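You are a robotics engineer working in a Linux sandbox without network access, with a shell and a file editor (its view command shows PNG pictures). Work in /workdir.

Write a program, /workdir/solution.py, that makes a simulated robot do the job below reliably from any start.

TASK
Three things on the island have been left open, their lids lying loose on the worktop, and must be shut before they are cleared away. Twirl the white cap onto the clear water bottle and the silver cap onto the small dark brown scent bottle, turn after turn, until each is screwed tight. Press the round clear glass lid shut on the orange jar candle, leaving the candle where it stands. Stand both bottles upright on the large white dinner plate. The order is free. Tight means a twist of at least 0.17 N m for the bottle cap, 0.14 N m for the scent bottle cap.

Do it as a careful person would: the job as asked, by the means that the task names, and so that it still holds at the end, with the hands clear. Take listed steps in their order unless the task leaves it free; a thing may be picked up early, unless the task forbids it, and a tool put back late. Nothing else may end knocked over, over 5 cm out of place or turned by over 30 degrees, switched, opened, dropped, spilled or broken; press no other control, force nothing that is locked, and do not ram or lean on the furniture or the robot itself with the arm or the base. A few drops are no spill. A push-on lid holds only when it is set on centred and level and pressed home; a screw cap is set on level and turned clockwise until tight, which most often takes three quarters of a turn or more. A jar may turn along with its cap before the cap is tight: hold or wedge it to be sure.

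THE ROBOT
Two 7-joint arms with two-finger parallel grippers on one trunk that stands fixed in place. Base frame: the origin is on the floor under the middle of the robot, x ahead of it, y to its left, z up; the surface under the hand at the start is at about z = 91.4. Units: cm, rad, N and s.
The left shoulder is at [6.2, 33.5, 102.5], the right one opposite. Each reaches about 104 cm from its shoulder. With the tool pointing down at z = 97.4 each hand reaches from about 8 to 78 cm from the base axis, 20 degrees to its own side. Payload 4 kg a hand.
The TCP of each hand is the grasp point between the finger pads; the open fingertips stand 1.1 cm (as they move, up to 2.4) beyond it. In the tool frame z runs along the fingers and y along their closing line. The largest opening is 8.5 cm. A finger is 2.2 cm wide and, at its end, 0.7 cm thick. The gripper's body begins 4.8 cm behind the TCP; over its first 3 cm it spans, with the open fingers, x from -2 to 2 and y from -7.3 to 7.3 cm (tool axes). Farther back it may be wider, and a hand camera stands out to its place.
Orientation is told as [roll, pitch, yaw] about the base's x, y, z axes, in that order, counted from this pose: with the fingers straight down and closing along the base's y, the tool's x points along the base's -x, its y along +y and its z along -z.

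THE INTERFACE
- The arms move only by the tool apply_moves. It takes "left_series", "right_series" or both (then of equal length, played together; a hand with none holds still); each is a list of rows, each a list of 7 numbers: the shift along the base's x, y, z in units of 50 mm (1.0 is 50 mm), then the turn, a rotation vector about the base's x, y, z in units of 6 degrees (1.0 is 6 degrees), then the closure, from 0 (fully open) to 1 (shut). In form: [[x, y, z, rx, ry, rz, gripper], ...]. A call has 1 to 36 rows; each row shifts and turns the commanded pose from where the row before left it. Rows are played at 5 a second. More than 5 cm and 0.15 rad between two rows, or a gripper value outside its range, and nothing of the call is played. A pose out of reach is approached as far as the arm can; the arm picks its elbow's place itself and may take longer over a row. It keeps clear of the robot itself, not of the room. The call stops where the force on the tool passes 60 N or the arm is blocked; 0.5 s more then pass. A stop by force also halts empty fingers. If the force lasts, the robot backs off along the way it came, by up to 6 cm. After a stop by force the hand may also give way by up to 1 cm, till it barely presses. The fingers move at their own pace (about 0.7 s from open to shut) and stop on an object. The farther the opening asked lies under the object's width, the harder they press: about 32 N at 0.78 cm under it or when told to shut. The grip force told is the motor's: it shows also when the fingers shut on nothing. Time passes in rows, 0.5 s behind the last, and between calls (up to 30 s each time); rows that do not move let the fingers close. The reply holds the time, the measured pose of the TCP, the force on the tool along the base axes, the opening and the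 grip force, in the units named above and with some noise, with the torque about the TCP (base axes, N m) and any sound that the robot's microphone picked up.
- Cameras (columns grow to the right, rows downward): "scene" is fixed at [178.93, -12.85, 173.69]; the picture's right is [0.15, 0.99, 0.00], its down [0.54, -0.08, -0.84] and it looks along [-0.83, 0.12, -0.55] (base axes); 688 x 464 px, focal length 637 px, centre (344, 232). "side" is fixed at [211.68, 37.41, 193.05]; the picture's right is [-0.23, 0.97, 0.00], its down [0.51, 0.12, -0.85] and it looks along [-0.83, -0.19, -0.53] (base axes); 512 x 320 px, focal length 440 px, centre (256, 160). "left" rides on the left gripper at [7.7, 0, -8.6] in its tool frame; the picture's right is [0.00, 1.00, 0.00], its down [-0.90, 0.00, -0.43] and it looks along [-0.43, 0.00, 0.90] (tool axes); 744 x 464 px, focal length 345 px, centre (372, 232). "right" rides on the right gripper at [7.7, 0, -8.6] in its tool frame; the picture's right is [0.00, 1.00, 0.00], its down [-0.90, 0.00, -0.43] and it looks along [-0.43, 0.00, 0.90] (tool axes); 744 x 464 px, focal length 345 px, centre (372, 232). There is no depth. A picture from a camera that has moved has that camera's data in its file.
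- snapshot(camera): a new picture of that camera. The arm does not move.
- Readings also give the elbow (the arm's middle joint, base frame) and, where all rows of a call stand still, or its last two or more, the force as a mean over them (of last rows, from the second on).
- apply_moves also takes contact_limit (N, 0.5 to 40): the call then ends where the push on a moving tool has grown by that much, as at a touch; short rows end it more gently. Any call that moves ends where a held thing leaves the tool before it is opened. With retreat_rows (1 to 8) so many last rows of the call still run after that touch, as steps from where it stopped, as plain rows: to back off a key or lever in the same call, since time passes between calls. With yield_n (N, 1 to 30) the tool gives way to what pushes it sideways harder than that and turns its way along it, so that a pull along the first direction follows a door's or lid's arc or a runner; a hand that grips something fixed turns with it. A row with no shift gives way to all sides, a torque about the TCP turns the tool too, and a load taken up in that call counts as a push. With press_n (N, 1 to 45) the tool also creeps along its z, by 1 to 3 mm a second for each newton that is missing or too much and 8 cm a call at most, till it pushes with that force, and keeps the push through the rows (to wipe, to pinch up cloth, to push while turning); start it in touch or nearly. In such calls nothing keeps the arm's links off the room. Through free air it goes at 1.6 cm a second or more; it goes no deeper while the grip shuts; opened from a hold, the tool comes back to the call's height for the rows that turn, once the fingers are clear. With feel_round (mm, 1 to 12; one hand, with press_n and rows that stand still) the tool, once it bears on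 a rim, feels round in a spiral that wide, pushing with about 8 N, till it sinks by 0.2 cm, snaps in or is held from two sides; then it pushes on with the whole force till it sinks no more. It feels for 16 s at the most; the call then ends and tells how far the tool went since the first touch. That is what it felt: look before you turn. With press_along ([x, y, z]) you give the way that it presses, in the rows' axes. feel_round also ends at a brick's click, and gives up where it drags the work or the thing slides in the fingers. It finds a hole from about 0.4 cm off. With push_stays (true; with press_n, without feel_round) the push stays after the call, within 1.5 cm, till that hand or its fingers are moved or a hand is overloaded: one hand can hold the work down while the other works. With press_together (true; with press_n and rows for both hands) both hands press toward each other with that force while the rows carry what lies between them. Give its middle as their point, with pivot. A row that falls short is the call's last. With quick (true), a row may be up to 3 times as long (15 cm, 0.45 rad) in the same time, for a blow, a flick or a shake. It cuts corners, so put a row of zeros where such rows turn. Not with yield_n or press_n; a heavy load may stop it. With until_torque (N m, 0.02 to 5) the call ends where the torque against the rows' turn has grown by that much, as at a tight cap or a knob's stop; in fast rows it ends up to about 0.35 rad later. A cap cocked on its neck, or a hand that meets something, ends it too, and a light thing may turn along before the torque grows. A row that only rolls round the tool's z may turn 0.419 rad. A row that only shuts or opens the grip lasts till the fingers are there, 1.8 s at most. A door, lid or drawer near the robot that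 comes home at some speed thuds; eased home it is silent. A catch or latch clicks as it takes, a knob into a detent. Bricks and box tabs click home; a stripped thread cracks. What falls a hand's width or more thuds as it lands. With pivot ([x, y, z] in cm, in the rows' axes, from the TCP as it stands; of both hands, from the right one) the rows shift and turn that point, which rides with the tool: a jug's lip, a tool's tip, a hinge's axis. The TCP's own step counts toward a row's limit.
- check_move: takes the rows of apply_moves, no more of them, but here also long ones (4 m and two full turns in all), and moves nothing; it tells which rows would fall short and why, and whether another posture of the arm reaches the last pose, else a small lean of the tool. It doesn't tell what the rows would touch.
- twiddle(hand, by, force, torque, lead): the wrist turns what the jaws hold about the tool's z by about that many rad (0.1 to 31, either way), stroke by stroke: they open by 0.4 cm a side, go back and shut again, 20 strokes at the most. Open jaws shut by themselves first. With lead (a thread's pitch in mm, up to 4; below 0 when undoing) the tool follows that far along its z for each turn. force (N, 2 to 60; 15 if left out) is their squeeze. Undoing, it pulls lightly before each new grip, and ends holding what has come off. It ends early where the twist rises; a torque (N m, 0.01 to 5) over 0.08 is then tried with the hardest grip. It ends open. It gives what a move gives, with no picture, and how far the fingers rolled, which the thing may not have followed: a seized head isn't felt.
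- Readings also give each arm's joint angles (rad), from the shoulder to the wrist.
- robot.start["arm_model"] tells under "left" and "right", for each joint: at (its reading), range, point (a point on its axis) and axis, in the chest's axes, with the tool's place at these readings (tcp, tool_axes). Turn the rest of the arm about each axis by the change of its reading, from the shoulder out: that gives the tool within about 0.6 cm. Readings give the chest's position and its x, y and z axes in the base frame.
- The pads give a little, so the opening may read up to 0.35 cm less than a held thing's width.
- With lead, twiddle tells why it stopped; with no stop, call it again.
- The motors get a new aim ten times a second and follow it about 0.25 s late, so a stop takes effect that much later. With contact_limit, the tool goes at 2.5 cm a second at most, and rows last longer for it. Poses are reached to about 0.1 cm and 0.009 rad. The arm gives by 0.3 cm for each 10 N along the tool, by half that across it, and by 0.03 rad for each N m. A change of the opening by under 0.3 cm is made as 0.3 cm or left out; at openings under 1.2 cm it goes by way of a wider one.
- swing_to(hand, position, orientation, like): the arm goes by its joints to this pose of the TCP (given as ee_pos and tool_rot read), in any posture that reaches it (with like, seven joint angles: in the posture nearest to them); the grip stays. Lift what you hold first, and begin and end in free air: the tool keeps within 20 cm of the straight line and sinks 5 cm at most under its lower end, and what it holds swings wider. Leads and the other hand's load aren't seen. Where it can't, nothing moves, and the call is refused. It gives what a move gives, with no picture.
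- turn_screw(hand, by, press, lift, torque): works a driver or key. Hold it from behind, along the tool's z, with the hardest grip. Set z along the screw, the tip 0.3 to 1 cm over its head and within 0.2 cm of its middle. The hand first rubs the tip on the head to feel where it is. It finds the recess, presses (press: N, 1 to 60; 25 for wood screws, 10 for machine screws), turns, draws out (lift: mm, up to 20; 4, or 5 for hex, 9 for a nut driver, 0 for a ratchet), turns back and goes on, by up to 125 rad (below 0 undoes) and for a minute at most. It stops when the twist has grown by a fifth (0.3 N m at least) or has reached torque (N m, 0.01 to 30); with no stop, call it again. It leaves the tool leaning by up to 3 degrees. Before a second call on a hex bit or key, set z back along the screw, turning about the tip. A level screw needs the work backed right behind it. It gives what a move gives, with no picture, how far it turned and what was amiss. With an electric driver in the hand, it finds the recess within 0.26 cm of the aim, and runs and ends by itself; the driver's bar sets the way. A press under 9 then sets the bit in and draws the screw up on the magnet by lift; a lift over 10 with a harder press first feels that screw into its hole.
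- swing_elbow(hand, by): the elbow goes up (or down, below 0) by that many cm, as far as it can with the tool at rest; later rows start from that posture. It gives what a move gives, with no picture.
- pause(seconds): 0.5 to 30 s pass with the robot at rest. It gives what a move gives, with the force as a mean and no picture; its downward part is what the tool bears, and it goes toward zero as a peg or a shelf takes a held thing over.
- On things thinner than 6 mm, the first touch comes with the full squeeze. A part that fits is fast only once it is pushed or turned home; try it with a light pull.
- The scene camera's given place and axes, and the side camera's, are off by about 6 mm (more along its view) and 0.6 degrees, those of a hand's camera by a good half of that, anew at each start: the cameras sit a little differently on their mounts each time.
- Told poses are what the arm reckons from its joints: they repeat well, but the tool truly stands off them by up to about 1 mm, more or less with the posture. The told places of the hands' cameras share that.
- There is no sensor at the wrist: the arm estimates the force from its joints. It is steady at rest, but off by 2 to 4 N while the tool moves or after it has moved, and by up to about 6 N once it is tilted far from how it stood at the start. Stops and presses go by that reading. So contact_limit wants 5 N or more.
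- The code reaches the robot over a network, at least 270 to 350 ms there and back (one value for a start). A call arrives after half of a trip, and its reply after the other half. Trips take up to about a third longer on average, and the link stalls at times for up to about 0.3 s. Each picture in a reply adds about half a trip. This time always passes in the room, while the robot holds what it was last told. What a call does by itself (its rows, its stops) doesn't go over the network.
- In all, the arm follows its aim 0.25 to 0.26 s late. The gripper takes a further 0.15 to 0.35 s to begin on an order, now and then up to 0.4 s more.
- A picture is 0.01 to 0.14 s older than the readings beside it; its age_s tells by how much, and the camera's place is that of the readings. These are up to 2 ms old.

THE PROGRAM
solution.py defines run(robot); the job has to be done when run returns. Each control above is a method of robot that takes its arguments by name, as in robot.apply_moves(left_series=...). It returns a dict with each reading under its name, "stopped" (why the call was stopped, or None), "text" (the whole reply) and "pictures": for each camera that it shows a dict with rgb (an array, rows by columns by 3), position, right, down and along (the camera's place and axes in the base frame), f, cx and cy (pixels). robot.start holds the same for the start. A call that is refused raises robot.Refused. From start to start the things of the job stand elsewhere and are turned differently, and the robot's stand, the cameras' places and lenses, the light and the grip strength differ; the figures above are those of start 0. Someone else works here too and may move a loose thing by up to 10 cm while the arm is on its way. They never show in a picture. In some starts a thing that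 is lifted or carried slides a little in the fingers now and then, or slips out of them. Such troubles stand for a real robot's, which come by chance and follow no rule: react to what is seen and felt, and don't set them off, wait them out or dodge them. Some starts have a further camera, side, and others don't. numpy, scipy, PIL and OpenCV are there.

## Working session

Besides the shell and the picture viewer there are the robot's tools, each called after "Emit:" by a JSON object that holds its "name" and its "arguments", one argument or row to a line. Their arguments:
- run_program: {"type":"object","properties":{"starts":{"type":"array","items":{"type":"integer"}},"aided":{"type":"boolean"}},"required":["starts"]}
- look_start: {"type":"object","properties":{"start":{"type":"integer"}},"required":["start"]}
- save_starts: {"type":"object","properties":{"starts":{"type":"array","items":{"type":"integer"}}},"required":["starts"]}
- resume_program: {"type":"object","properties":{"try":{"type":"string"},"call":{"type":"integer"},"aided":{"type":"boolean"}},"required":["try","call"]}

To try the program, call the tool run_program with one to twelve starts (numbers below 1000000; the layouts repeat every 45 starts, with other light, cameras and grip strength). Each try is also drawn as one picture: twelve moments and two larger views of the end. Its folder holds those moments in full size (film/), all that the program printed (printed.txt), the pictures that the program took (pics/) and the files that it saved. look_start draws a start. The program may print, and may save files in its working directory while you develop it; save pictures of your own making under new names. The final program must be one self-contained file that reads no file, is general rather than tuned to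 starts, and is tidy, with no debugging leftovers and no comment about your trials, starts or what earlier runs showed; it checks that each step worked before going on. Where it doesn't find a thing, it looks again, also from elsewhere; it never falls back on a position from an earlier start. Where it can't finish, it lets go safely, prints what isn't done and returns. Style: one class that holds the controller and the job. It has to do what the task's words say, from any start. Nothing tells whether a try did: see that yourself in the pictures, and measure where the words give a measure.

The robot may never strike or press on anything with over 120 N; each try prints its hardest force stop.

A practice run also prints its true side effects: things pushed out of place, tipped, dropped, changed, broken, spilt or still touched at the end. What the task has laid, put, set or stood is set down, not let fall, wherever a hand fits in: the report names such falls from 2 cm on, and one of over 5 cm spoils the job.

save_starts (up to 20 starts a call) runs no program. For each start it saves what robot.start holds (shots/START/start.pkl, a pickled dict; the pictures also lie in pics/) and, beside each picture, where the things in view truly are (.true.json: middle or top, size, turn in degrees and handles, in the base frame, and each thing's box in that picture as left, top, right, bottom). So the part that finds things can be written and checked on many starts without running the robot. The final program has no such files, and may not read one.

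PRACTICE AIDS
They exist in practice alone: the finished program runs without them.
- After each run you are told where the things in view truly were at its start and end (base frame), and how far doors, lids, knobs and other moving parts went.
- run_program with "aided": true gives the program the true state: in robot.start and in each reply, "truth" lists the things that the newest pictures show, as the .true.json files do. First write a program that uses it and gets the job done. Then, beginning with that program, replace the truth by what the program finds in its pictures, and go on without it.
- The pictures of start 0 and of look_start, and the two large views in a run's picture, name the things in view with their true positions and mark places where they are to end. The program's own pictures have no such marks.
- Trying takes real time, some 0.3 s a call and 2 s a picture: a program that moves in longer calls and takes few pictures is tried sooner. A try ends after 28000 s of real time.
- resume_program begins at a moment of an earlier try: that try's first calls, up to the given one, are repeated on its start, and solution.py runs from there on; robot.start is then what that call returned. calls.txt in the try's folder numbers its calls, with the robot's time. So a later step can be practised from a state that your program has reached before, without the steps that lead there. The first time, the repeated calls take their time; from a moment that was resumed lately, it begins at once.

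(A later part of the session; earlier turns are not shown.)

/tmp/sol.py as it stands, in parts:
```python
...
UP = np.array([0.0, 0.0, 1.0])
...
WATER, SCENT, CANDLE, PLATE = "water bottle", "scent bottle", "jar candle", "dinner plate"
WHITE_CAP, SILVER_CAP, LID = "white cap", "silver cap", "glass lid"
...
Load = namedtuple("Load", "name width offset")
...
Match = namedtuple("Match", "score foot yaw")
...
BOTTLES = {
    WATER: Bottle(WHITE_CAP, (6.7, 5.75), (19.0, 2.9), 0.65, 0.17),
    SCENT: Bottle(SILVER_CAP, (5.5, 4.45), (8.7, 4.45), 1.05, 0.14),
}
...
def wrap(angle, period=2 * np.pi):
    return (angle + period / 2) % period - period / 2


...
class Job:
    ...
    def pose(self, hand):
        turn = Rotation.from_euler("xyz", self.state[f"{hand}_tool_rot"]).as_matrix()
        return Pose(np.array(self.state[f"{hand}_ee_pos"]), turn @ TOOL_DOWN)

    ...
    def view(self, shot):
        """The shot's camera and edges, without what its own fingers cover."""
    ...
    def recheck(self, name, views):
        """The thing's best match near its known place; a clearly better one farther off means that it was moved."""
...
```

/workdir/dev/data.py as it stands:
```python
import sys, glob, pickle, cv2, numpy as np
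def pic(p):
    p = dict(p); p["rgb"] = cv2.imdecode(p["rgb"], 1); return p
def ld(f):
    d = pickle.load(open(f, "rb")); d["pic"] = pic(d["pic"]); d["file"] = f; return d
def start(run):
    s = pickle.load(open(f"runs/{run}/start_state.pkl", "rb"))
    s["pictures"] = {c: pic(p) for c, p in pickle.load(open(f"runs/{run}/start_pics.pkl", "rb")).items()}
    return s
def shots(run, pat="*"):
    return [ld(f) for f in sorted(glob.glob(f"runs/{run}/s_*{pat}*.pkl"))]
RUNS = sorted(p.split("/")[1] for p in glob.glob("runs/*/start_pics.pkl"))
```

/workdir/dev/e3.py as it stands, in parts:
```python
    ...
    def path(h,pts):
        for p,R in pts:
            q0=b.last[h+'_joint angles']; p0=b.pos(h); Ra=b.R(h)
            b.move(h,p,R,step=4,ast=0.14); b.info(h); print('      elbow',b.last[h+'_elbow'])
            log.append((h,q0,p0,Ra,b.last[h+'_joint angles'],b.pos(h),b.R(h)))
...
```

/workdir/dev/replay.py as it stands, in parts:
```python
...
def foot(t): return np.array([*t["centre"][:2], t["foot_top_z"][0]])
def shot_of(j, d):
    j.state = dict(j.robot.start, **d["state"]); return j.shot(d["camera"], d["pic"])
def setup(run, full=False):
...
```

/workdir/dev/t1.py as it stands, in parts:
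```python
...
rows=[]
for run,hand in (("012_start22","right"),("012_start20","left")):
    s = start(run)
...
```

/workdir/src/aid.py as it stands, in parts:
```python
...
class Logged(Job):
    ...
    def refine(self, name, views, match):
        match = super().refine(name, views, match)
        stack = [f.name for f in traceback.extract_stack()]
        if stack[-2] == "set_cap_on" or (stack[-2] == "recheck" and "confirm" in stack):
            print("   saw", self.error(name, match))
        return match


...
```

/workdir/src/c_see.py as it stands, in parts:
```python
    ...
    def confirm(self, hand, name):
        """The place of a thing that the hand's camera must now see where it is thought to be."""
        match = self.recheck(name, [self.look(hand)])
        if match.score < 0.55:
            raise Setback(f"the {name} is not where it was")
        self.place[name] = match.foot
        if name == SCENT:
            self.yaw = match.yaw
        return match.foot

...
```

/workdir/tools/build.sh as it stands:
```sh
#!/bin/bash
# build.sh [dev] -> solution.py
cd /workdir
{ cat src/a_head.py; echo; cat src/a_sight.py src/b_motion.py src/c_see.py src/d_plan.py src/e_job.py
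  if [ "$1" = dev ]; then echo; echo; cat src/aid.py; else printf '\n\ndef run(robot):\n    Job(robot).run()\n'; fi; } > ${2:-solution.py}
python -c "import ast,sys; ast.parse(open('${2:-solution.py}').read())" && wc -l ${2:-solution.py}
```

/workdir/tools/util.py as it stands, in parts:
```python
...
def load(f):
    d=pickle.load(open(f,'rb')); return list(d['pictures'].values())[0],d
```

```bash
cd /workdir; cat > dev/replay2.py <<'EOF'
import sys; sys.path.insert(0, "dev")
from replay import *
rng = np.random.default_rng(0)
for run in sys.argv[1:]:
    j, D, T = setup(run)
    for i, d in enumerate(D):
        T.update(d["truth"])
        tag = d["tag"]
        def prep(dd):
            j.shut = set(dd["shut"]); j.held = {h: l and Load(*l) for h, l in dd["held"].items()}
            j.place = {n: foot(T[n]) + np.r_[rng.normal(0, .2, 2), 0] for n in dd["place"] if n in T}; j.yaw = np.radians(T[SCENT]["yaw"] + rng.normal(0, 2))
            if CANDLE in j.shut: j.place.pop(LID, None)
        if tag == "watch" and d["camera"] == "scene":
            prep(d); views = [j.view(shot_of(j, D[i - 1])), j.view(shot_of(j, d))]
            out = []; t = time.time()
            for n in (WATER, SCENT, CANDLE, PLATE):
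                if n in [l.name for l in j.held.values() if l]: continue
                try: m = j.recheck(n, views); out.append("%s %.2f" % (n[:3], m.score))
                except Setback as e: out.append("ALARM %s -> %s" % (n, (j.place[n] - foot(T[n])).round(1)))
            print(run, d["file"][-22:-4], " | ".join(out), "%.1fs" % (time.time() - t))
        elif tag.startswith("confirm") or (tag.startswith("note") and tag[5:] in (WATER, SCENT, LID) and not d["held"][d["camera"]]) or (tag.startswith("note") and tag[5:] in BOTTLES and d["held"][d["camera"]][0] not in BOTTLES):
            n = tag.split(" ", 1)[1]
            if n not in d["truth"]: print("   not in truth", d["file"]); continue
            prep(d); v = [j.view(shot_of(j, d))]
            if n == LID and foot(T[n])[2] > 95: j.place[n] = foot(T[CANDLE]) + (11.3 - 1.1) * UP
            held = d["held"][d["camera"]]
            try:
                m = j.refine(n, v, Match(0, j.place[n], j.yaw)) if held and n in BOTTLES else j.recheck(n, v)
                e = m.foot - foot(T[n]); R = j.pose(d["camera"]).R; hd = np.cross(UP, R[:, 1]); hd = hd / max(np.linalg.norm(hd), 1e-6)
                print("      ", run, d["file"].split("/")[-1][2:-4], "NECK" * bool(held and n in BOTTLES), "pitch %.0f" % np.degrees(np.arcsin(-R[2, 2])), "capped" * (n in j.shut), "s=%.2f" % m.score, "along %.2f across %.2f" % (e @ hd, e @ np.cross(UP, hd)), "yaw %.0f" % np.degrees(wrap(m.yaw - np.radians(T[SCENT]["yaw"]), np.pi)) if n == SCENT else "")
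            except Setback as e: print("   ALARM", d["file"], n, (j.place[n] - foot(T[n])).round(1))
EOF
export OMP_NUM_THREADS=1; (python dev/replay2.py 012_start1 012_start6 012_start9 > /tmp/a.txt 2>&1 & python dev/replay2.py 012_start20 012_start22 012_start41 > /tmp/b.txt 2>&1; wait); cat /tmp/a.txt /tmp/b.txt > /tmp/c.txt; grep -c watch /tmp/c.txt; grep "ALARM\|not in\|Error" /tmp/c.txt; grep watch /tmp/c.txt | head -30; grep -v watch /tmp/c.txt | sed 's/012_start//; s/  */ /g' | sort -k2.5 | cut -c1-110
```

```text
78
012_start1 /s_015_scene_watch wat 1.02 | sce 0.69 | jar 0.92 | din 0.85 0.2s
012_start1 /s_024_scene_watch sce 0.55 | jar 0.82 | din 0.85 0.3s
012_start1 /s_044_scene_watch sce 0.73 | jar 0.65 | din 0.97 0.2s
012_start1 /s_047_scene_watch sce 0.64 | jar 0.83 | din 0.86 0.2s
012_start1 /s_069_scene_watch wat 1.10 | sce 0.68 | jar 0.82 | din 1.00 0.3s
012_start1 /s_076_scene_watch sce 0.71 | jar 0.85 | din 0.83 0.3s
012_start1 /s_080_scene_watch sce 0.69 | jar 0.86 | din 0.52 0.2s
012_start1 /s_092_scene_watch wat 0.76 | sce 1.01 | jar 1.05 | din 0.87 0.1s
012_start1 /s_100_scene_watch wat 0.75 | jar 0.81 | din 0.84 0.2s
012_start1 /s_111_scene_watch wat 0.74 | sce 1.18 | jar 0.81 | din 0.86 0.1s
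012_start1 /s_121_scene_watch wat 0.75 | jar 0.83 | din 0.83 0.2s
012_start1 /s_141_scene_watch wat 0.56 | jar 0.86 | din 0.72 0.1s
012_start1 /s_145_scene_watch wat 0.57 | jar 0.56 | din 0.55 0.2s
012_start1 /s_161_scene_watch wat 0.84 | sce 1.15 | jar 0.87 | din 0.85 0.1s
012_start1 /s_172_scene_watch wat 0.76 | sce 1.18 | jar 0.97 | din 0.87 0.1s
012_start1 /s_188_scene_watch wat 0.82 | sce 1.18 | jar 0.89 | din 0.92 0.1s
012_start6 /s_015_scene_watch wat 1.30 | sce 1.09 | jar 1.12 | din 1.19 0.0s
012_start6 /s_025_scene_watch sce 1.13 | jar 1.04 | din 1.18 0.0s
012_start6 /s_045_scene_watch sce 1.15 | jar 1.09 | din 1.06 0.0s
012_start6 /s_049_scene_watch sce 1.17 | jar 1.09 | din 0.96 0.0s
012_start6 /s_061_scene_watch wat 1.34 | sce 1.14 | jar 1.07 | din 1.03 0.0s
012_start6 /s_068_scene_watch wat 1.19 | jar 1.10 | din 0.98 0.0s
012_start6 /s_077_scene_watch wat 1.37 | sce 1.10 | jar 1.09 | din 1.11 0.0s
012_start6 /s_086_scene_watch wat 1.26 | jar 1.10 | din 1.00 0.0s
012_start6 /s_110_scene_watch wat 1.32 | sce 1.42 | jar 1.08 | din 1.12 0.0s
012_start6 /s_118_scene_watch wat 0.82 | jar 1.07 | din 0.80 0.1s
012_start6 /s_122_scene_watch wat 0.77 | jar 1.08 | din 0.90 0.1s
012_start6 /s_139_scene_watch wat 1.20 | sce 1.37 | jar 1.09 | din 0.89 0.0s
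012_start6 /s_150_scene_watch wat 0.99 | sce 1.09 | jar 1.04 | din 0.95 0.0s
012_start6 /s_167_scene_watch wat 1.24 | sce 1.26 | jar 1.08 | din 0.96 0.0s
 6 112_left_confirm-scent-bottle pitch 11 capped s=1.01 along -0.20 across -0.06 yaw 0
 1 094_left_confirm-scent-bottle pitch 90 s=1.07 along 0.04 across -0.27 yaw 2
 20 096_left_confirm-scent-bottle pitch 90 s=1.31 along 0.23 across -0.19 yaw 3
 22 096_left_confirm-silver-cap pitch 90 s=1.07 along -0.03 across -0.17 
 1 123_left_confirm-silver-cap pitch 90 s=1.20 along 0.15 across -0.11 
 6 088_left_confirm-silver-cap pitch 90 s=1.33 along -0.11 across 0.05 
 41 089_left_confirm-silver-cap pitch 90 s=1.37 along 0.08 across 0.14 
 9 119_left_confirm-silver-cap pitch 90 s=1.42 along -0.05 across 0.12 
 22 017_left_confirm-water-bottle pitch 11 s=0.68 along 0.05 across 0.08 
 41 017_left_confirm-water-bottle pitch 11 s=0.72 along -0.01 across 0.11 
 6 017_left_confirm-water-bottle pitch 11 s=0.84 along -0.26 across -0.18 
 1 017_left_confirm-water-bottle pitch 11 s=0.84 along 0.18 across 0.04 
 9 035_left_confirm-water-bottle pitch 11 s=0.89 along -0.40 across -0.01 
 20 035_left_confirm-water-bottle pitch 11 s=0.93 along 0.06 across -0.09 
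 20 018_left_confirm-water-bottle pitch 90 s=1.42 along -0.15 across -0.10 
 1 196_left_note-glass-lid pitch 80 s=0.77 along 0.12 across -0.22 
 1 190_left_note-glass-lid pitch 80 s=1.04 along 0.09 across -0.18 
 22 100_left_note-scent-bottle NECK pitch 90 s=0.87 along -0.18 across 0.01 yaw -4
 9 123_left_note-scent-bottle NECK pitch 90 s=0.94 along -0.06 across 0.06 yaw 7
 6 092_left_note-scent-bottle NECK pitch 90 s=0.99 along -0.22 across 0.01 yaw 2
 1 128_left_note-scent-bottle NECK pitch 90 s=1.03 along 0.31 across 0.01 yaw 3
 41 093_left_note-scent-bottle NECK pitch 90 s=1.05 along 0.12 across 0.16 yaw 0
 6 128_left_note-scent-bottle pitch 11 capped s=1.13 along -0.10 across -0.15 yaw -1
 1 105_left_note-scent-bottle pitch 90 s=1.12 along 0.20 across -0.05 yaw 2
 9 074_left_note-water-bottle pitch 10 capped s=0.70 along 0.73 across -0.03 
 22 062_left_note-water-bottle pitch 11 capped s=0.67 along 0.24 across 0.05 
 20 076_left_note-water-bottle pitch 11 capped s=0.74 along -0.30 across 0.05 
 41 054_left_note-water-bottle pitch 11 capped s=0.78 along 0.26 across 0.13 
 6 055_left_note-water-bottle pitch 11 capped s=0.84 along 0.20 across -0.05 
 1 053_left_note-water-bottle pitch 12 capped s=0.66 along 0.23 across 0.03 
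 20 028_left_note-water-bottle pitch 90 s=1.43 along -0.15 across -0.12 
 9 161_right_confirm-glass-lid pitch 33 s=1.01 along -0.05 across 0.03 
 6 141_right_confirm-glass-lid pitch 33 s=1.04 along 0.03 across 0.12 
 1 163_right_confirm-glass-lid pitch 33 s=1.15 along -0.07 across -0.02 
 41 126_right_confirm-glass-lid pitch 33 s=1.16 along -0.04 across -0.16 
 22 136_right_confirm-glass-lid pitch 33 s=1.17 along -0.05 across -0.08 
 9 155_right_confirm-glass-lid pitch 55 s=1.03 along -0.05 across -0.01 
 6 135_right_confirm-glass-lid pitch 55 s=1.05 along 0.20 across -0.01 
 1 157_right_confirm-glass-lid pitch 55 s=1.12 along 0.02 across 0.22 
 41 120_right_confirm-glass-lid pitch 55 s=1.24 along -0.11 across 0.01 
 22 130_right_confirm-glass-lid pitch 55 s=1.26 along -0.01 across 0.07 
 6 151_right_confirm-jar-candle pitch -0 s=0.92 along -0.05 across -0.15 
 1 173_right_confirm-jar-candle pitch -0 s=0.92 along 0.13 across 0.04 
 41 136_right_confirm-jar-candle pitch -0 s=0.94 along 0.14 across 0.06 
 9 170_right_confirm-jar-candle pitch 0 s=0.77 along -0.14 across 0.13 
 22 146_right_confirm-jar-candle pitch 0 s=0.91 along -0.06 across 0.05 
 22 128_right_confirm-jar-candle pitch 40 s=1.27 along 0.03 across 0.10 
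 9 153_right_confirm-jar-candle pitch 55 s=1.29 along 0.02 across 0.02 
 6 133_right_confirm-jar-candle pitch 55 s=1.32 along 0.13 across -0.19 
 41 118_right_confirm-jar-candle pitch 55 s=1.35 along -0.05 across 0.08 
 1 155_right_confirm-jar-candle pitch 55 s=1.37 along -0.01 across 0.20 
 6 079_right_confirm-scent-bottle pitch 11 s=0.99 along 0.15 across -0.04 yaw 1
 41 079_right_confirm-scent-bottle pitch 11 s=1.00 along 0.01 across 0.07 yaw -4
 6 063_right_confirm-scent-bottle pitch 11 s=1.08 along 0.13 across -0.18 yaw -2
 22 087_right_confirm-scent-bottle pitch 11 s=1.09 along 0.08 across 0.17 yaw 3
 9 109_right_confirm-scent-bottle pitch 11 s=1.12 along -0.09 across 0.05 yaw 0
 1 113_right_confirm-scent-bottle pitch 11 s=1.12 along 0.17 across -0.01 yaw 0
 22 070_right_confirm-scent-bottle pitch 11 s=1.13 along 0.09 across -0.05 yaw -0
 9 093_right_confirm-scent-bottle pitch 90 s=1.11 along -0.07 across -0.04 yaw 1
 41 062_right_confirm-scent-bottle pitch 90 s=1.12 along -0.07 across 0.07 yaw -2
 1 071_right_confirm-water-bottle pitch 11 capped s=0.73 along -0.06 across 0.28 
 9 017_right_confirm-water-bottle pitch 90 s=1.02 along -0.11 across -0.05 
 9 045_right_confirm-white-cap pitch 90 s=0.87 along -0.05 across -0.07 
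 1 026_right_confirm-white-cap pitch 90 s=1.13 along -0.08 across -0.03 
 22 027_right_confirm-white-cap pitch 90 s=1.19 along 0.03 across 0.11 
 41 026_right_confirm-white-cap pitch 90 s=1.21 along -0.00 across -0.14 
 6 027_right_confirm-white-cap pitch 90 s=1.21 along 0.18 across -0.01 
 20 045_right_confirm-white-cap pitch 90 s=1.30 along -0.07 across -0.20 
 9 178_right_note-glass-lid pitch -0 s=0.55 along 1.13 across 1.11 
 1 181_right_note-glass-lid pitch -0 s=0.74 along -0.67 across -1.40 
 41 144_right_note-glass-lid pitch -0 s=0.85 along 0.68 across 1.14 
 22 156_right_note-glass-lid pitch -0 s=1.22 along 0.63 across -0.08 
 6 161_right_note-glass-lid pitch -1 s=0.79 along 0.14 across -0.54 
 22 164_right_note-glass-lid pitch 50 s=1.21 along 0.01 across 0.05 
 41 152_right_note-glass-lid pitch 65 s=0.92 along -0.16 across 0.00 
 9 192_right_note-glass-lid pitch 80 s=0.68 along -0.02 across -0.05 
 9 186_right_note-glass-lid pitch 80 s=0.80 along -0.13 across -0.06 
 6 169_right_note-glass-lid pitch 80 s=0.82 along 0.14 across -0.08 
 6 175_right_note-glass-lid pitch 81 s=0.78 along 0.25 across -0.05 
 9 149_right_note-scent-bottle pitch 11 capped s=0.85 along 0.09 across -0.07 yaw -2
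 22 124_right_note-scent-bottle pitch 11 capped s=0.95 along 0.07 across 0.06 yaw 1
 1 151_right_note-scent-bottle pitch 11 capped s=1.01 along 0.04 across 0.15 yaw 0
 41 115_right_note-scent-bottle pitch 11 capped s=1.05 along -0.04 across 0.09 yaw -1
 6 104_right_note-scent-bottle pitch 11 capped s=1.05 along 0.16 across -0.16 yaw -1
 6 073_right_note-scent-bottle pitch 11 s=0.96 along 0.08 across -0.07 yaw -1
 22 081_right_note-scent-bottle pitch 11 s=1.07 along 0.04 across 0.11 yaw -0
 41 072_right_note-scent-bottle pitch 90 s=1.09 along -0.09 across -0.00 yaw -0
 9 103_right_note-scent-bottle pitch 90 s=1.16 along -0.01 across 0.14 yaw -2
 20 050_right_note-water-bottle NECK pitch 90 s=0.78 along -0.13 across -0.29 
 41 031_right_note-water-bottle NECK pitch 90 s=0.93 along -0.25 across 0.10 
 1 031_right_note-water-bottle NECK pitch 90 s=0.94 along 0.09 across 0.20 
 9 050_right_note-water-bottle NECK pitch 90 s=0.99 along -0.11 across 0.07 
 6 032_right_note-water-bottle NECK pitch 90 s=1.03 along 0.07 across -0.10 
 22 038_right_note-water-bottle NECK pitch 90 s=1.08 along -0.15 across 0.10 
 22 031_right_note-water-bottle NECK pitch 90 s=1.14 along -0.00 across 0.10 
 1 086_right_note-water-bottle pitch 11 capped s=0.81 along 0.23 across 0.17 
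 9 028_right_note-water-bottle pitch 90 s=1.07 along -0.10 across -0.04 
```

```bash
cd /workdir; python - <<'EOF'
import pickle
d=pickle.load(open('runs/012_start6/s_039_right_note-white-cap.pkl','rb')); print({k:v for k,v in d['state'].items() if not k.startswith(('left','right'))})
EOF
sed -i 's/if match.score < 0.55:/if match.score < 0.5:/' src/c_see.py; tools/build.sh dev
```

```text
{'stopped': 'the twist at the wrist rose to the torque asked for', 'clock': 105.9, 'chest position': [-0.01, -0.0, 102.47], 'chest axes': [[1.0, 0.0, 0.0], [0.0, 1.0, 0.0], [0.0, 0.0, 1.0]], 'fingers rolled': 4.363, 'strokes': 4}
1335 solution.py
```

Emit:
{"name": "run_program", "arguments": {
  "starts": [2,3,4,5,7,8],
  "aided": true
}}

```text
start 2: the program ran to its end; ended at 416 s after 160 calls; force stops 0; side effects: none; picture: runs/014_start2/film.png
truly, at the start (base frame, cm): room scent bottle middle [48.3, 20.2, 97.6], turned -73.0 degrees; jar candle middle [58.9, -20.8, 97.1], turned -75.0 degrees; dinner plate middle [74.8, 3.9, 92.6], turned -166.0 degrees; water bottle middle [44.6, -24.2, 100.5], turned 163.0 degrees; scent bottle cap middle [32.2, 15.0, 92.2], turned -90.0 degrees; bottle cap middle [32.2, -25.0, 92.0], turned -90.0 degrees
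truly, at the end (base frame, cm): room scent bottle middle [71.1, 4.2, 98.2], turned 123.0 degrees; jar candle middle [58.9, -20.8, 97.1], turned -75.0 degrees; dinner plate middle [74.8, 3.9, 92.6], turned -166.0 degrees; water bottle middle [77.5, 1.5, 101.2], turned -138.0 degrees; bottle cap middle [77.5, 1.6, 110.0], turned -147.0 degrees; candle lid middle [58.9, -20.8, 102.8], turned -86.0 degrees; scent bottle cap middle [71.1, 4.2, 103.9], turned 121.0 degrees
truly, parts that move: spray button slides from 0 (shut) to 3 (open) mm: -0 at the start, -0 to -0 on the way, -0 at the end; spray head slides from 0 (shut) to 70 (open) mm: -0 at the start, -0 to -0 on the way, -0 at the end; right base unit door turns from 0 (shut) to 108 (open) degrees: 0 at the start, 0 to 0 on the way, 0 at the end; left base unit door turns from 0 (shut) to 108 (open) degrees: 0 at the start, 0 to 0 on the way, 0 at the end
 0.2, 1.4, -0.1]  (2s)
  #143 t=383 touch_down/lower r {'contact_limit': 6.0} p=[59.72, -20.72, 106.31] w=0.00 gf=33 F=[-1.4, -0.6, 3.2] q=[0.0, 0.5, -0.3, 1.2, 0.2, 1.3, -0.1] heard: snap; stopped in row 8 (right hand): touch (4s)
  #144 t=385 _run_code/press_lid r {'press_n': 14, 'press_along': [0, 0, -1]} p=[59.72, -20.7, 106.31] w=0.00 gf=32 F=[-3.4, -1.3, 13.8] q=[0.0, 0.5, -0.3, 1.2, 0.2, 1.3, -0.1]  (7s)
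  #145 t=387 _run_code/press_lid r  p=[59.6, -20.4, 111.52] w=0.00 gf=34 F=[0.1, -0.5, 1.3] q=[0.1, 0.5, -0.3, 1.1, 0.2, 1.5, -0.1]  (4s)
  #146 t=388 _run_code/press_lid r  p=[59.63, -20.42, 112.31] w=0.00 gf=34 F=[-0.4, -1.4, 0.3] q=[0.1, 0.5, -0.3, 1.0, 0.2, 1.5, -0.1]  (2s)
  #147 t=390 _run_code/clear_hands r  p=[59.16, -20.5, 115.23] w=0.00 gf=34 F=[0.5, -1.6, 1.0] q=[0.1, 0.5, -0.3, 1.0, 0.2, 1.6, -0.1]  (3s)
  #148 t=391 clear_hands/rise r  p=[59.19, -20.51, 124.36] w=0.00 gf=34 F=[-0.9, -0.1, 0.4] q=[0.1, 0.4, -0.3, 0.8, 0.2, 1.6, -0.1]  (3s)
  #149 t=394 park/fly r  p=[29.05, -60.56, 128.51] w=0.00 gf=34 F=[0.6, -0.5, 0.5] q=[-0.6, -0.0, 0.3, 1.1, 0.0, 1.8, 0.0]  (6s)
  #150 t=398 fly/swing l  p=[41.93, 17.97, 134.01] w=4.07 gf=0 F=[-1.7, 0.6, 1.2] q=[0.4, -0.0, -0.1, 1.1, 0.1, 1.7, -0.2]  (7s)
  #151 t=400 survey/set_jaws l  p=[41.94, 18.0, 134.01] w=8.51 gf=0 F=[-1.7, 0.5, 1.1] q=[0.4, -0.0, -0.1, 1.1, 0.1, 1.7, -0.2]  (3s)
  #153 t=402 survey/fly l  p=[68.09, 12.0, 130.98] w=8.51 gf=0 F=[-0.5, 0.3, -1.2] q=[0.4, 0.4, 0.0, 0.9, 0.1, 1.2, -0.1]  (3s)
  #155 t=407 fly/swing l  p=[29.14, 60.59, 128.37] w=8.51 gf=0 F=[0.4, -0.4, -0.4] q=[-0.7, -0.0, 0.2, 1.1, 0.0, 1.8, 0.0]  (7s)
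  #156 t=410 fly/swing r  p=[41.96, -17.96, 134.04] w=0.00 gf=34 F=[1.0, -0.9, 2.4] q=[0.4, -0.0, -0.1, 1.0, 0.1, 1.7, -0.2]  (5s)
  #157 t=412 survey/set_jaws r  p=[41.99, -18.02, 134.08] w=8.51 gf=0 F=[1.1, -1.1, 2.4] q=[0.4, -0.0, -0.1, 1.0, 0.1, 1.7, -0.2]  (2s)
  #159 t=415 survey/fly r  p=[68.06, -12.09, 130.91] w=8.51 gf=0 F=[0.5, 0.5, 2.3] q=[0.4, 0.3, 0.0, 0.9, 0.1, 1.1, -0.1]  (4s)
   mounts {'left': [-0.14, -0.01, 0.39, 0.06, -0.07, -0.19], 'right': [-0.03, -0.29, -0.39, -0.01, 0.02, 0.06], 'scene': [-0.32, -0.1, 0.3, -0.06, 0.31, -0.23]}
   found dinner plate [74.8, 3.8, 91.4] s=1.12 err=[-0.05, -0.05, 0.0]
   found jar candle [59.0, -20.8, 91.4] s=1.05 err=[0.1, 0.0, 0.0]
   found scent bottle [71.0, 4.1, 92.0] s=1.36 err=[-0.05, -0.05, 0.0] yaw err 1
   found water bottle [77.5, 1.4, 92.0] s=0.93 err=[0.0, -0.05, 0.0]
   missing [] 9s
The job is done.

start 3: the program ran to its end; ended at 397 s after 171 calls; force stops 0; side effects: none; picture: runs/014_start3/film.png
truly, at the start (base frame, cm): room scent bottle middle [67.0, -6.4, 97.6], turned 4.0 degrees; jar candle middle [57.8, -25.8, 97.1], turned 136.0 degrees; dinner plate middle [71.1, 28.8, 92.6], turned -154.0 degrees; water bottle middle [45.0, -18.1, 100.5], turned -88.0 degrees; scent bottle cap middle [39.5, 15.0, 92.2], turned -90.0 degrees; bottle cap middle [39.5, -25.0, 92.0], turned -90.0 degrees
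truly, at the end (base frame, cm): room scent bottle middle [67.0, 28.6, 98.2], turned 46.0 degrees; jar candle middle [57.8, -25.8, 97.1], turned 136.0 degrees; dinner plate middle [71.1, 28.8, 92.6], turned -154.0 degrees; water bottle middle [75.0, 27.7, 101.2], turned -53.0 degrees; candle lid middle [57.8, -25.8, 102.7], turned -73.0 degrees
truly, parts that move: spray button slides from 0 (shut) to 3 (open) mm: -0 at the start, -0 to -0 on the way, -0 at the end; spray head slides from 0 (shut) to 70 (open) mm: -0 at the start, -0 to -0 on the way, -0 at the end
.0, 1.3, -0.0, 1.3, 0.0]  (2s)
  #154 t=364 touch_down/lower r {'contact_limit': 6.0} p=[58.52, -25.76, 106.36] w=0.00 gf=14 F=[-0.1, 0.7, 1.5] q=[0.1, 0.4, 0.0, 1.3, -0.0, 1.3, 0.0] stopped in row 9 (right hand): touch (4s)
  #155 t=366 _run_code/press_lid r {'press_n': 14, 'press_along': [0, 0, -1]} p=[58.52, -25.73, 106.22] w=0.00 gf=14 F=[-1.7, 0.8, 13.0] q=[0.1, 0.4, 0.0, 1.3, -0.0, 1.2, 0.0] heard: snap (5s)
  #156 t=368 _run_code/press_lid r  p=[58.29, -25.68, 111.52] w=0.00 gf=20 F=[-0.5, 1.1, 0.2] q=[0.2, 0.4, 0.0, 1.2, -0.0, 1.4, 0.0]  (3s)
  #157 t=369 _run_code/press_lid r  p=[58.33, -25.68, 112.37] w=0.00 gf=19 F=[0.3, 0.0, -1.2] q=[0.1, 0.4, 0.0, 1.1, -0.0, 1.4, 0.0]  (1s)
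  #158 t=370 _run_code/clear_hands r  p=[57.78, -25.77, 115.23] w=0.00 gf=19 F=[-0.7, 0.8, -0.1] q=[0.1, 0.4, 0.0, 1.1, -0.0, 1.5, 0.0]  (2s)
  #159 t=371 clear_hands/rise r  p=[57.76, -25.77, 124.41] w=0.00 gf=20 F=[-0.7, 0.1, 0.4] q=[0.1, 0.5, 0.0, 0.6, -0.0, 1.9, 0.0]  (2s)
  #160 t=375 fly/swing r  p=[29.09, -60.58, 128.43] w=0.00 gf=19 F=[1.3, 1.7, 1.1] q=[-0.8, -0.0, 0.1, 1.1, 0.0, 1.8, 0.0]  (6s)
  #161 t=379 fly/swing l  p=[41.99, 17.97, 134.04] w=4.08 gf=0 F=[-0.4, 0.3, 1.1] q=[0.3, -0.0, -0.2, 1.0, 0.1, 1.7, -0.2]  (8s)
  #162 t=381 survey/set_jaws l  p=[42.03, 18.0, 134.01] w=8.52 gf=0 F=[-0.2, 0.3, 0.9] q=[0.3, -0.0, -0.2, 1.0, 0.1, 1.7, -0.2]  (3s)
  #164 t=384 survey/fly l  p=[68.04, 12.04, 130.97] w=8.52 gf=0 F=[-0.3, -0.5, 1.0] q=[0.3, 0.4, -0.1, 0.9, 0.2, 1.1, -0.2]  (5s)
  #166 t=388 fly/swing l  p=[29.12, 60.66, 128.47] w=8.52 gf=0 F=[0.8, -1.5, 0.6] q=[-0.6, -0.0, 0.2, 1.1, 0.0, 1.8, 0.0]  (8s)
  #167 t=392 fly/swing r  p=[41.99, -17.98, 134.01] w=0.00 gf=19 F=[-0.3, -0.4, 0.1] q=[0.5, -0.0, -0.0, 1.1, 0.1, 1.7, -0.2]  (9s)
  #168 t=394 survey/set_jaws r  p=[42.01, -18.01, 134.0] w=8.52 gf=0 F=[-0.2, -0.6, 0.1] q=[0.5, -0.0, -0.0, 1.1, 0.1, 1.7, -0.2]  (3s)
  #170 t=396 survey/fly r  p=[68.0, -11.96, 131.02] w=8.52 gf=0 F=[-0.3, 2.5, 0.2] q=[0.4, 0.3, 0.0, 0.9, 0.1, 1.2, -0.1]  (3s)
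   mounts {'left': [0.27, -0.26, -0.27, 0.38, 0.09, 0.09], 'right': [0.14, 0.11, 0.03, 0.02, -0.1, 0.41], 'scene': [0.16, 0.01, -0.04, -0.94, -0.11, 0.17]}
   found dinner plate [71.0, 29.0, 91.4] s=0.92 err=[-0.15, 0.15, 0.0]
   found jar candle [57.8, -25.7, 91.4] s=1.00 err=[-0.05, 0.1, 0.0]
   found scent bottle [66.9, 28.8, 92.0] s=1.37 err=[-0.1, 0.2, 0.0] yaw err -1
   found water bottle [74.9, 27.9, 92.0] s=1.21 err=[-0.1, 0.2, 0.0]
   missing [] 10s
The job is done.

start 4: the program ran to its end; ended at 467 s after 167 calls; force stops 0; side effects: none; picture: runs/014_start4/film.png
truly, at the start (base frame, cm): room scent bottle middle [40.5, 11.1, 97.6], turned -109.0 degrees; jar candle middle [94.7, -14.0, 97.1], turned -10.0 degrees; dinner plate middle [79.0, 12.9, 92.6], turned -110.0 degrees; water bottle middle [45.1, -8.6, 100.5], turned -107.0 degrees; scent bottle cap middle [48.1, 20.0, 92.2], turned -90.0 degrees; bottle cap middle [48.1, -20.0, 92.0], turned -90.0 degrees
truly, at the end (base frame, cm): room scent bottle middle [75.2, 13.5, 98.2], turned -16.0 degrees; jar candle middle [94.7, -14.0, 97.1], turned -10.0 degrees; dinner plate middle [79.0, 12.9, 92.6], turned -110.0 degrees; water bottle middle [82.7, 10.4, 101.2], turned -26.0 degrees; bottle cap middle [82.7, 10.4, 110.0], turned 100.0 degrees; scent bottle cap middle [75.2, 13.5, 103.9], turned 56.0 degrees; candle lid middle [94.7, -14.0, 102.8], turned -91.0 degrees; paper towel middle [93.7, -35.7, 107.1], its own corners [[100.0, -35.9, 93.9], [86.5, -33.8, 93.3], [95.5, -44.1, 116.3], [99.8, -35.8, 121.4]], 20% lying open
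truly, parts that move: spray button slides from 0 (shut) to 3 (open) mm: -0 at the start, -0 to -0 on the way, -0 at the end; spray head slides from 0 (shut) to 70 (open) mm: -0 at the start, -0 to -0 on the way, -0 at the end; tap spout turns from 0 (shut) to 90 (open) degrees: -31.3 at the start, -31.3 to -31.3 on the way, -31.3 at the end
ow 10 (right hand): touch (5s)
  #150 t=430 _run_code/press_lid r {'press_n': 5, 'press_along': [0, 0, -1]} p=[93.79, -14.02, 106.06] w=0.00 gf=12 F=[-4.8, 1.1, 4.7] q=[0.2, 0.9, -0.0, 0.9, 0.0, 0.3, -0.0] heard: snap (4s)
  #151 t=432 _run_code/press_lid r {'press_n': 14, 'press_along': [0, 0, -1]} p=[93.78, -14.02, 106.03] w=0.00 gf=12 F=[-8.0, 0.7, 12.6] q=[0.2, 0.9, -0.0, 1.0, 0.0, 0.2, -0.0]  (4s)
  #152 t=434 _run_code/press_lid r  p=[93.78, -13.81, 110.22] w=0.00 gf=18 F=[-1.4, 2.9, -0.4] q=[0.2, 0.9, 0.0, 0.8, 0.0, 0.4, -0.0]  (3s)
  #153 t=436 _run_code/press_lid r  p=[93.79, -13.94, 112.02] w=0.00 gf=18 F=[-2.5, 2.1, -0.3] q=[0.2, 0.9, -0.0, 0.8, 0.0, 0.4, 0.0]  (2s)
  #154 t=437 _run_code/clear_hands r  p=[91.2, -14.53, 113.45] w=0.00 gf=17 F=[-0.9, 2.9, -1.1] q=[0.2, 0.8, -0.0, 0.9, 0.0, 0.4, -0.0]  (2s)
  #155 t=438 clear_hands/rise r  p=[87.32, -15.38, 124.38] w=0.00 gf=17 F=[-1.3, 1.9, -1.2] q=[0.2, 0.6, -0.0, 0.8, 0.0, 0.6, -0.0]  (2s)
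  #156 t=443 fly/swing r  p=[29.12, -60.58, 128.36] w=0.00 gf=18 F=[0.0, 1.3, 0.6] q=[-0.8, -0.0, 0.1, 1.1, 0.0, 1.8, 0.0]  (9s)
  #157 t=446 fly/swing l  p=[41.95, 18.03, 134.04] w=7.48 gf=0 F=[-0.7, 1.0, 0.3] q=[0.4, -0.0, -0.1, 1.0, 0.1, 1.7, -0.2]  (6s)
  #158 t=448 survey/set_jaws l  p=[41.97, 18.09, 134.03] w=8.48 gf=0 F=[-0.6, 0.6, 0.4] q=[0.4, -0.0, -0.1, 1.0, 0.1, 1.7, -0.2]  (2s)
  #160 t=451 survey/fly l  p=[68.07, 11.92, 131.17] w=8.48 gf=0 F=[-1.2, 1.5, 0.0] q=[0.4, 0.3, 0.0, 0.9, 0.1, 1.1, -0.1]  (4s)
  #162 t=457 fly/swing l  p=[29.2, 60.58, 128.39] w=8.48 gf=0 F=[-0.7, -0.8, -0.2] q=[-0.7, -0.0, 0.2, 1.1, 0.0, 1.8, 0.0]  (10s)
  #163 t=461 fly/swing r  p=[42.02, -18.0, 133.94] w=0.00 gf=18 F=[-1.8, 0.9, 1.3] q=[0.3, -0.0, -0.2, 1.0, 0.1, 1.7, -0.2]  (6s)
  #164 t=463 survey/set_jaws r  p=[42.03, -18.01, 133.94] w=8.53 gf=0 F=[-0.4, 2.4, -0.1] q=[0.3, -0.0, -0.2, 1.0, 0.1, 1.7, -0.2]  (3s)
  #166 t=466 survey/fly r  p=[68.0, -11.99, 131.05] w=8.53 gf=0 F=[-1.8, 1.8, 0.2] q=[0.3, 0.4, -0.2, 0.9, 0.2, 1.2, -0.2]  (4s)
   mounts {'left': [0.36, 0.03, -1.21, -0.04, 0.05, 0.12], 'right': [0.12, -0.04, -0.01, -0.1, -0.2, -0.17], 'scene': [0.12, -0.14, 0.21, -0.44, -0.86, -0.14]}
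   found dinner plate [78.8, 12.8, 91.4] s=0.98 err=[-0.25, -0.05, 0.0]
   found jar candle [94.6, -14.2, 91.4] s=0.87 err=[-0.15, -0.2, 0.0]
   found scent bottle [75.2, 13.6, 92.0] s=1.35 err=[-0.05, 0.1, 0.0] yaw err 7
   found water bottle [82.4, 10.3, 92.0] s=1.05 err=[-0.25, -0.1, 0.0]
   missing [] 9s
The job is done.

start 5: the program ran to its end; ended at 384 s after 151 calls; force stops 0; side effects: none; picture: runs/014_start5/film.png
truly, at the start (base frame, cm): room scent bottle middle [40.0, 5.9, 97.6], turned -139.0 degrees; jar candle middle [78.3, -4.9, 97.1], turned 128.0 degrees; dinner plate middle [68.1, 31.9, 92.6], turned 83.0 degrees; water bottle middle [52.1, -9.6, 100.5], turned 48.0 degrees; scent bottle cap middle [47.0, 12.9, 92.2], turned -90.0 degrees; bottle cap middle [47.0, -27.1, 92.0], turned -90.0 degrees
truly, at the end (base frame, cm): room scent bottle middle [63.9, 31.4, 98.2], turned 48.0 degrees; jar candle middle [78.3, -4.9, 97.1], turned 128.0 degrees; dinner plate middle [68.1, 31.9, 92.6], turned 83.0 degrees; water bottle middle [71.5, 30.7, 101.2], turned 130.0 degrees; candle lid middle [78.3, -4.9, 102.7], turned -78.0 degrees
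truly, parts that move: spray head slides from 0 (shut) to 70 (open) mm: -0 at the start, -0 to -0 on the way, -0 at the end; spray button slides from 0 (shut) to 3 (open) mm: -0 at the start, -0 to -0 on the way, -0 at the end
1.0, 0.0, 0.7, -0.0]  (3s)
  #134 t=348 touch_down/lower r {'contact_limit': 6.0} p=[77.66, -5.13, 106.35] w=0.00 gf=28 F=[-0.7, 4.0, 2.8] q=[0.4, 0.7, -0.0, 1.1, 0.0, 0.7, -0.0] stopped in row 10 (right hand): touch (7s)
  #135 t=350 _run_code/press_lid r {'press_n': 14, 'press_along': [0, 0, -1]} p=[77.64, -5.13, 106.21] w=0.00 gf=28 F=[-3.8, 3.1, 12.5] q=[0.4, 0.7, -0.0, 1.1, 0.0, 0.7, -0.0] heard: snap (5s)
  #136 t=352 _run_code/press_lid r  p=[77.65, -5.31, 111.16] w=0.00 gf=31 F=[-0.4, 4.2, 1.2] q=[0.3, 0.7, -0.0, 0.9, 0.0, 0.9, -0.0]  (4s)
  #137 t=354 _run_code/press_lid r  p=[77.58, -5.22, 112.31] w=0.00 gf=30 F=[-0.1, 4.3, 0.1] q=[0.4, 0.7, -0.0, 0.9, 0.0, 0.9, -0.0]  (2s)
  #138 t=355 _run_code/clear_hands r  p=[75.78, -5.97, 114.52] w=0.00 gf=31 F=[0.4, 2.3, -0.3] q=[0.4, 0.6, -0.0, 0.9, 0.0, 0.9, -0.0]  (2s)
  #139 t=357 clear_hands/rise r  p=[75.79, -5.89, 124.41] w=0.00 gf=30 F=[-0.3, 5.5, 1.9] q=[0.4, 0.5, -0.0, 0.9, 0.0, 0.9, -0.0]  (4s)
  #140 t=361 fly/swing r  p=[29.1, -60.61, 128.32] w=0.00 gf=30 F=[1.1, 2.4, -0.1] q=[-0.7, -0.0, 0.1, 1.1, 0.0, 1.8, 0.0]  (10s)
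  #141 t=365 fly/swing l  p=[41.98, 17.99, 134.04] w=4.08 gf=0 F=[0.1, -0.7, -1.0] q=[0.4, -0.0, -0.1, 1.0, 0.1, 1.7, -0.2]  (8s)
  #142 t=367 survey/set_jaws l  p=[42.01, 18.02, 134.02] w=8.52 gf=0 F=[0.1, -0.5, -0.9] q=[0.4, -0.0, -0.1, 1.0, 0.1, 1.7, -0.2]  (4s)
  #144 t=369 survey/fly l  p=[67.97, 11.99, 130.98] w=8.52 gf=0 F=[-1.2, -1.8, -1.8] q=[0.4, 0.3, 0.0, 0.9, 0.1, 1.2, -0.1]  (5s)
  #146 t=374 fly/swing l  p=[29.11, 60.54, 128.45] w=8.52 gf=0 F=[-0.5, -1.0, 1.1] q=[-0.7, -0.0, 0.2, 1.1, 0.0, 1.8, -0.0]  (9s)
  #147 t=379 fly/swing r  p=[42.0, -17.99, 133.93] w=0.00 gf=30 F=[0.1, 1.0, 0.0] q=[0.3, -0.0, -0.2, 1.0, 0.1, 1.7, -0.2]  (8s)
  #148 t=381 survey/set_jaws r  p=[42.01, -17.99, 133.96] w=8.48 gf=0 F=[-0.6, 0.7, 0.5] q=[0.3, -0.0, -0.2, 1.0, 0.1, 1.7, -0.2]  (3s)
  #150 t=384 survey/fly r  p=[68.04, -11.99, 130.92] w=8.48 gf=0 F=[1.0, 6.3, 1.4] q=[0.3, 0.4, -0.2, 0.9, 0.2, 1.2, -0.2]  (2s)
   mounts {'left': [0.2, 0.08, 0.08, 0.14, 0.05, -0.23], 'right': [0.04, 0.24, 0.72, -0.02, -0.07, 0.06], 'scene': [-0.35, 0.06, 0.04, 0.24, 0.14, -0.35]}
   found dinner plate [68.0, 31.8, 91.4] s=1.02 err=[-0.15, -0.05, 0.0]
   found jar candle [78.1, -5.0, 91.4] s=0.98 err=[-0.15, -0.05, 0.0]
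   found scent bottle [63.8, 31.4, 92.0] s=1.34 err=[-0.1, 0.0, 0.0] yaw err -1
   found water bottle [71.5, 30.7, 92.0] s=1.14 err=[0.0, 0.0, 0.0]
   missing [] 10s
The job is done.

start 7: the program ran to its end; ended at 533 s after 177 calls; force stops 0; side effects: none; picture: runs/014_start7/film.png
truly, at the start (base frame, cm): room scent bottle middle [39.3, 25.7, 97.6], turned -119.0 degrees; jar candle middle [61.3, -8.5, 97.1], turned 39.0 degrees; dinner plate middle [72.0, 22.0, 92.6], turned 149.0 degrees; water bottle middle [52.3, -31.8, 100.5], turned -103.0 degrees; bottle cap middle [34.3, -25.0, 92.0], turned -90.0 degrees; scent bottle cap middle [34.3, 15.0, 92.2], turned -90.0 degrees
truly, at the end (base frame, cm): room scent bottle middle [68.1, 21.8, 98.2], turned 119.0 degrees; jar candle middle [61.3, -8.5, 97.1], turned 39.0 degrees; dinner plate middle [72.0, 22.0, 92.6], turned 149.0 degrees; water bottle middle [75.7, 20.2, 101.2], turned -12.0 degrees; candle lid middle [61.3, -8.5, 102.8], turned -103.0 degrees; bottle cap middle [75.7, 20.2, 110.0], turned 30.0 degrees; scent bottle cap middle [68.1, 21.8, 103.9], turned 91.0 degrees
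truly, parts that move: spray button slides from 0 (shut) to 3 (open) mm: -0 at the start, -0 to -0 on the way, -0 at the end; spray head slides from 0 (shut) to 70 (open) mm: -0 at the start, -0 to -0 on the way, -0 at the end; left base unit door turns from 0 (shut) to 108 (open) degrees: 0 at the start, 0 to 0 on the way, 0 at the end
0, 0.9, -0.0, 1.5, 0.0]  (2s)
  #160 t=498 touch_down/lower r {'contact_limit': 6.0} p=[62.08, -8.2, 106.46] w=0.00 gf=29 F=[0.5, 0.4, 1.9] q=[0.4, 0.6, 0.0, 0.9, -0.0, 1.4, 0.0] heard: snap; stopped in row 9 (right hand): touch (3s)
  #161 t=500 _run_code/press_lid r {'press_n': 14, 'press_along': [0, 0, -1]} p=[62.07, -8.2, 106.46] w=0.00 gf=27 F=[-0.4, -0.2, 13.4] q=[0.4, 0.6, 0.0, 1.0, -0.0, 1.4, 0.0]  (3s)
  #162 t=502 _run_code/press_lid r  p=[62.34, -7.98, 111.25] w=0.00 gf=30 F=[0.3, 0.8, -1.8] q=[0.4, 0.7, 0.0, 0.7, -0.0, 1.6, 0.0]  (2s)
  #163 t=503 _run_code/press_lid r  p=[62.32, -8.04, 112.43] w=0.00 gf=30 F=[-0.5, 0.7, -1.0] q=[0.4, 0.6, 0.0, 0.7, -0.0, 1.6, -0.0]  (1s)
  #164 t=505 _run_code/clear_hands r  p=[61.81, -8.26, 115.28] w=0.00 gf=30 F=[1.1, -0.3, -1.8] q=[0.4, 0.7, 0.0, 0.6, -0.0, 1.7, 0.0]  (1s)
  #165 t=506 clear_hands/rise r  p=[61.75, -8.26, 124.43] w=0.00 gf=29 F=[-0.3, 0.7, 0.0] q=[0.4, 0.4, 0.0, 0.9, 0.0, 1.4, -0.0]  (2s)
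  #166 t=511 fly/swing r  p=[29.09, -60.58, 128.4] w=0.00 gf=30 F=[1.8, 1.0, 0.0] q=[-0.7, -0.0, 0.2, 1.1, 0.0, 1.8, 0.0]  (5s)
  #167 t=515 fly/swing l  p=[41.98, 18.0, 134.03] w=4.08 gf=0 F=[0.9, -1.5, -1.9] q=[0.3, -0.0, -0.1, 1.0, 0.1, 1.7, -0.2]  (4s)
  #168 t=516 survey/set_jaws l  p=[42.0, 17.98, 133.96] w=8.52 gf=0 F=[1.2, -0.9, -1.9] q=[0.3, -0.0, -0.1, 1.0, 0.1, 1.7, -0.2]  (2s)
  #170 t=519 survey/fly l  p=[68.04, 12.07, 131.1] w=8.52 gf=0 F=[-0.5, -0.8, -1.9] q=[0.3, 0.3, -0.1, 0.9, 0.2, 1.1, -0.1]  (2s)
  #172 t=524 fly/swing l  p=[29.13, 60.58, 128.45] w=8.52 gf=0 F=[1.3, -1.5, -2.1] q=[-0.7, -0.0, 0.1, 1.1, -0.0, 1.8, 0.0]  (5s)
  #173 t=528 fly/swing r  p=[41.98, -17.97, 133.99] w=0.00 gf=30 F=[0.1, 0.7, -0.5] q=[0.3, -0.0, -0.2, 1.0, 0.1, 1.7, -0.2]  (4s)
  #174 t=530 survey/set_jaws r  p=[42.02, -17.97, 133.99] w=8.47 gf=0 F=[-0.1, 0.7, -0.5] q=[0.3, -0.0, -0.2, 1.0, 0.1, 1.7, -0.2]  (2s)
  #176 t=533 survey/fly r  p=[68.04, -11.96, 130.99] w=8.47 gf=0 F=[-1.3, 0.1, -0.6] q=[0.3, 0.3, -0.1, 0.9, 0.2, 1.1, -0.2]  (2s)
   mounts {'left': [0.2, -0.08, 0.44, -0.26, 0.14, 0.28], 'right': [-0.0, 0.18, 0.22, -0.42, -0.19, -0.05], 'scene': [0.76, 0.01, 1.3, -0.15, -0.12, 0.07]}
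   found dinner plate [72.1, 21.8, 91.4] s=0.88 err=[0.1, -0.15, 0.0]
   found jar candle [61.4, -8.4, 91.4] s=1.10 err=[0.1, 0.05, 0.0]
   found scent bottle [68.2, 21.7, 92.0] s=1.35 err=[0.15, -0.1, 0.0] yaw err -4
   found water bottle [75.8, 20.0, 92.0] s=1.17 err=[0.15, -0.15, 0.0]
   missing [] 10s
The job is done.

start 8: the program ran to its end; ended at 1022 s after 328 calls; force stops 0; side effects: water bottle cap tipped; water bottle cap is still touched; picture: runs/014_start8/film.png
truly, at the start (base frame, cm): room scent bottle middle [38.9, -13.0, 97.6], turned -70.0 degrees; jar candle middle [54.5, -6.8, 97.1], turned 171.0 degrees; dinner plate middle [84.9, 24.2, 92.6], turned -87.0 degrees; water bottle middle [56.8, -38.4, 100.5], turned -10.0 degrees; scent bottle cap middle [36.8, 10.0, 92.2], turned -90.0 degrees; bottle cap middle [36.8, -30.0, 92.0], turned -90.0 degrees
truly, at the end (base frame, cm): room scent bottle middle [88.5, 22.8, 98.2], turned 89.0 degrees; jar candle middle [54.5, -6.8, 97.1], turned 171.0 degrees; dinner plate middle [84.9, 24.2, 92.6], turned -87.0 degrees; water bottle middle [56.0, -31.0, 100.5], turned -6.0 degrees; bottle cap middle [31.5, 56.1, 133.9], turned 144.0 degrees; candle lid middle [75.0, -30.0, 92.5], turned -90.0 degrees; paper towel middle [98.8, -45.6, 107.1], its own corners [[105.0, -45.9, 93.9], [91.5, -43.7, 93.3], [100.5, -54.1, 116.3], [104.8, -45.8, 121.4]], 20% lying open; paper towel roll middle [102.9, -49.6, 107.6], turned -90.0 degrees
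truly, parts that move: spray button slides from 0 (shut) to 3 (open) mm: -0 at the start, -0 to -0 on the way, -0 at the end; spray head slides from 0 (shut) to 70 (open) mm: -0 at the start, -0 to -0 on the way, -0 at the end
.7, -0.0, 0.2, 1.1, 0.0, 1.8, 0.0] stops so far: 1 (117s)
  #312 t=991 fly/swing l  p=[33.99, 7.96, 127.98] w=8.51 gf=0 F=[0.4, 0.9, 0.8] q=[0.2, 0.0, -0.6, 1.1, 0.0, 1.7, -0.0] stops so far: 1 (28s)
   TILTED white cap [29.2, 5.9, 133.3] 124
  #314 t=994 survey/fly l  p=[51.96, 29.98, 129.04] w=8.51 gf=0 F=[0.8, 0.9, 0.3] q=[-0.1, -0.0, -0.3, 1.3, 0.2, 1.3, -0.4] stops so far: 1 (20s)
   TILTED white cap [49.0, 24.7, 133.5] 119
  #316 t=998 fly/swing l  p=[62.01, -7.95, 128.98] w=8.51 gf=0 F=[-0.1, 0.3, 1.9] q=[0.6, 0.5, -0.0, 0.7, 0.0, 1.2, -0.0] stops so far: 1 (27s)
   TILTED white cap [55.8, -9.4, 133.0] 116
  #318 t=1001 survey/fly l  p=[82.01, 17.96, 127.1] w=8.51 gf=0 F=[-0.3, 0.7, 1.7] q=[0.2, 0.5, 0.1, 0.9, -0.1, 0.7, 0.0] stops so far: 1 (16s)
   TILTED white cap [76.1, 14.4, 129.7] 109
  #320 t=1006 fly/swing l  p=[29.15, 60.67, 128.44] w=8.51 gf=0 F=[2.0, 0.4, 0.8] q=[-0.7, -0.0, 0.1, 1.1, 0.0, 1.8, 0.0] stops so far: 1 (28s)
  #321 t=1010 fly/swing r  p=[34.04, -7.98, 128.05] w=8.51 gf=0 F=[0.0, -0.5, 2.1] q=[0.2, 0.0, -0.6, 1.1, 0.0, 1.7, -0.0] stops so far: 1 (29s)
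   TILTED white cap [31.5, 56.1, 133.9] 125
  #323 t=1014 survey/fly r  p=[51.99, -29.96, 128.99] w=8.51 gf=0 F=[0.4, -1.8, -0.8] q=[-0.1, -0.0, -0.3, 1.3, 0.2, 1.3, -0.4] stops so far: 1 (20s)
   TILTED white cap [31.5, 56.1, 133.9] 125
  #325 t=1018 fly/swing r  p=[62.09, 7.93, 128.97] w=8.51 gf=0 F=[-0.9, 0.7, 2.7] q=[0.6, 0.5, -0.0, 0.7, 0.0, 1.2, -0.0] stops so far: 1 (27s)
   TILTED white cap [31.5, 56.1, 133.9] 125
  #327 t=1021 survey/fly r  p=[81.79, -17.77, 127.12] w=8.51 gf=0 F=[-0.4, -1.1, -0.5] q=[0.3, 0.5, 0.1, 1.0, -0.0, 0.7, -0.0] stops so far: 1 (19s)
   TILTED white cap [31.5, 56.1, 133.9] 125
   mounts {'left': [-0.35, 0.25, 0.36, -0.16, -0.07, -0.1], 'right': [-0.12, -0.16, -0.12, -0.31, -0.02, 0.07], 'scene': [0.51, 0.1, 0.52, 0.38, -0.12, 0.04]}
   found dinner plate [84.8, 24.2, 91.4] s=1.11 err=[-0.15, -0.05, 0.0]
   found jar candle [54.5, -6.8, 91.4] s=1.24 err=[0.0, 0.05, 0.0]
   found scent bottle [88.4, 22.8, 92.0] s=1.23 err=[-0.1, 0.0, 0.0] yaw err -2
   found water bottle [56.0, -31.0, 91.4] s=1.19 err=[-0.05, 0.0, 0.0]
   found glass lid [74.8, -30.0, 91.4] s=1.14 err=[-0.15, 0.0, 0.0]
   found white cap [27.0, 33.8, 91.4] s=0.47 err=[-4.55, -22.25, -40.7]
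   missing ['white cap', 'white cap'] 33s
Setback: the white cap is nowhere to be seen.
Not done: the water bottle is not shut; the jar candle is not shut; the water bottle is not on the plate.
```

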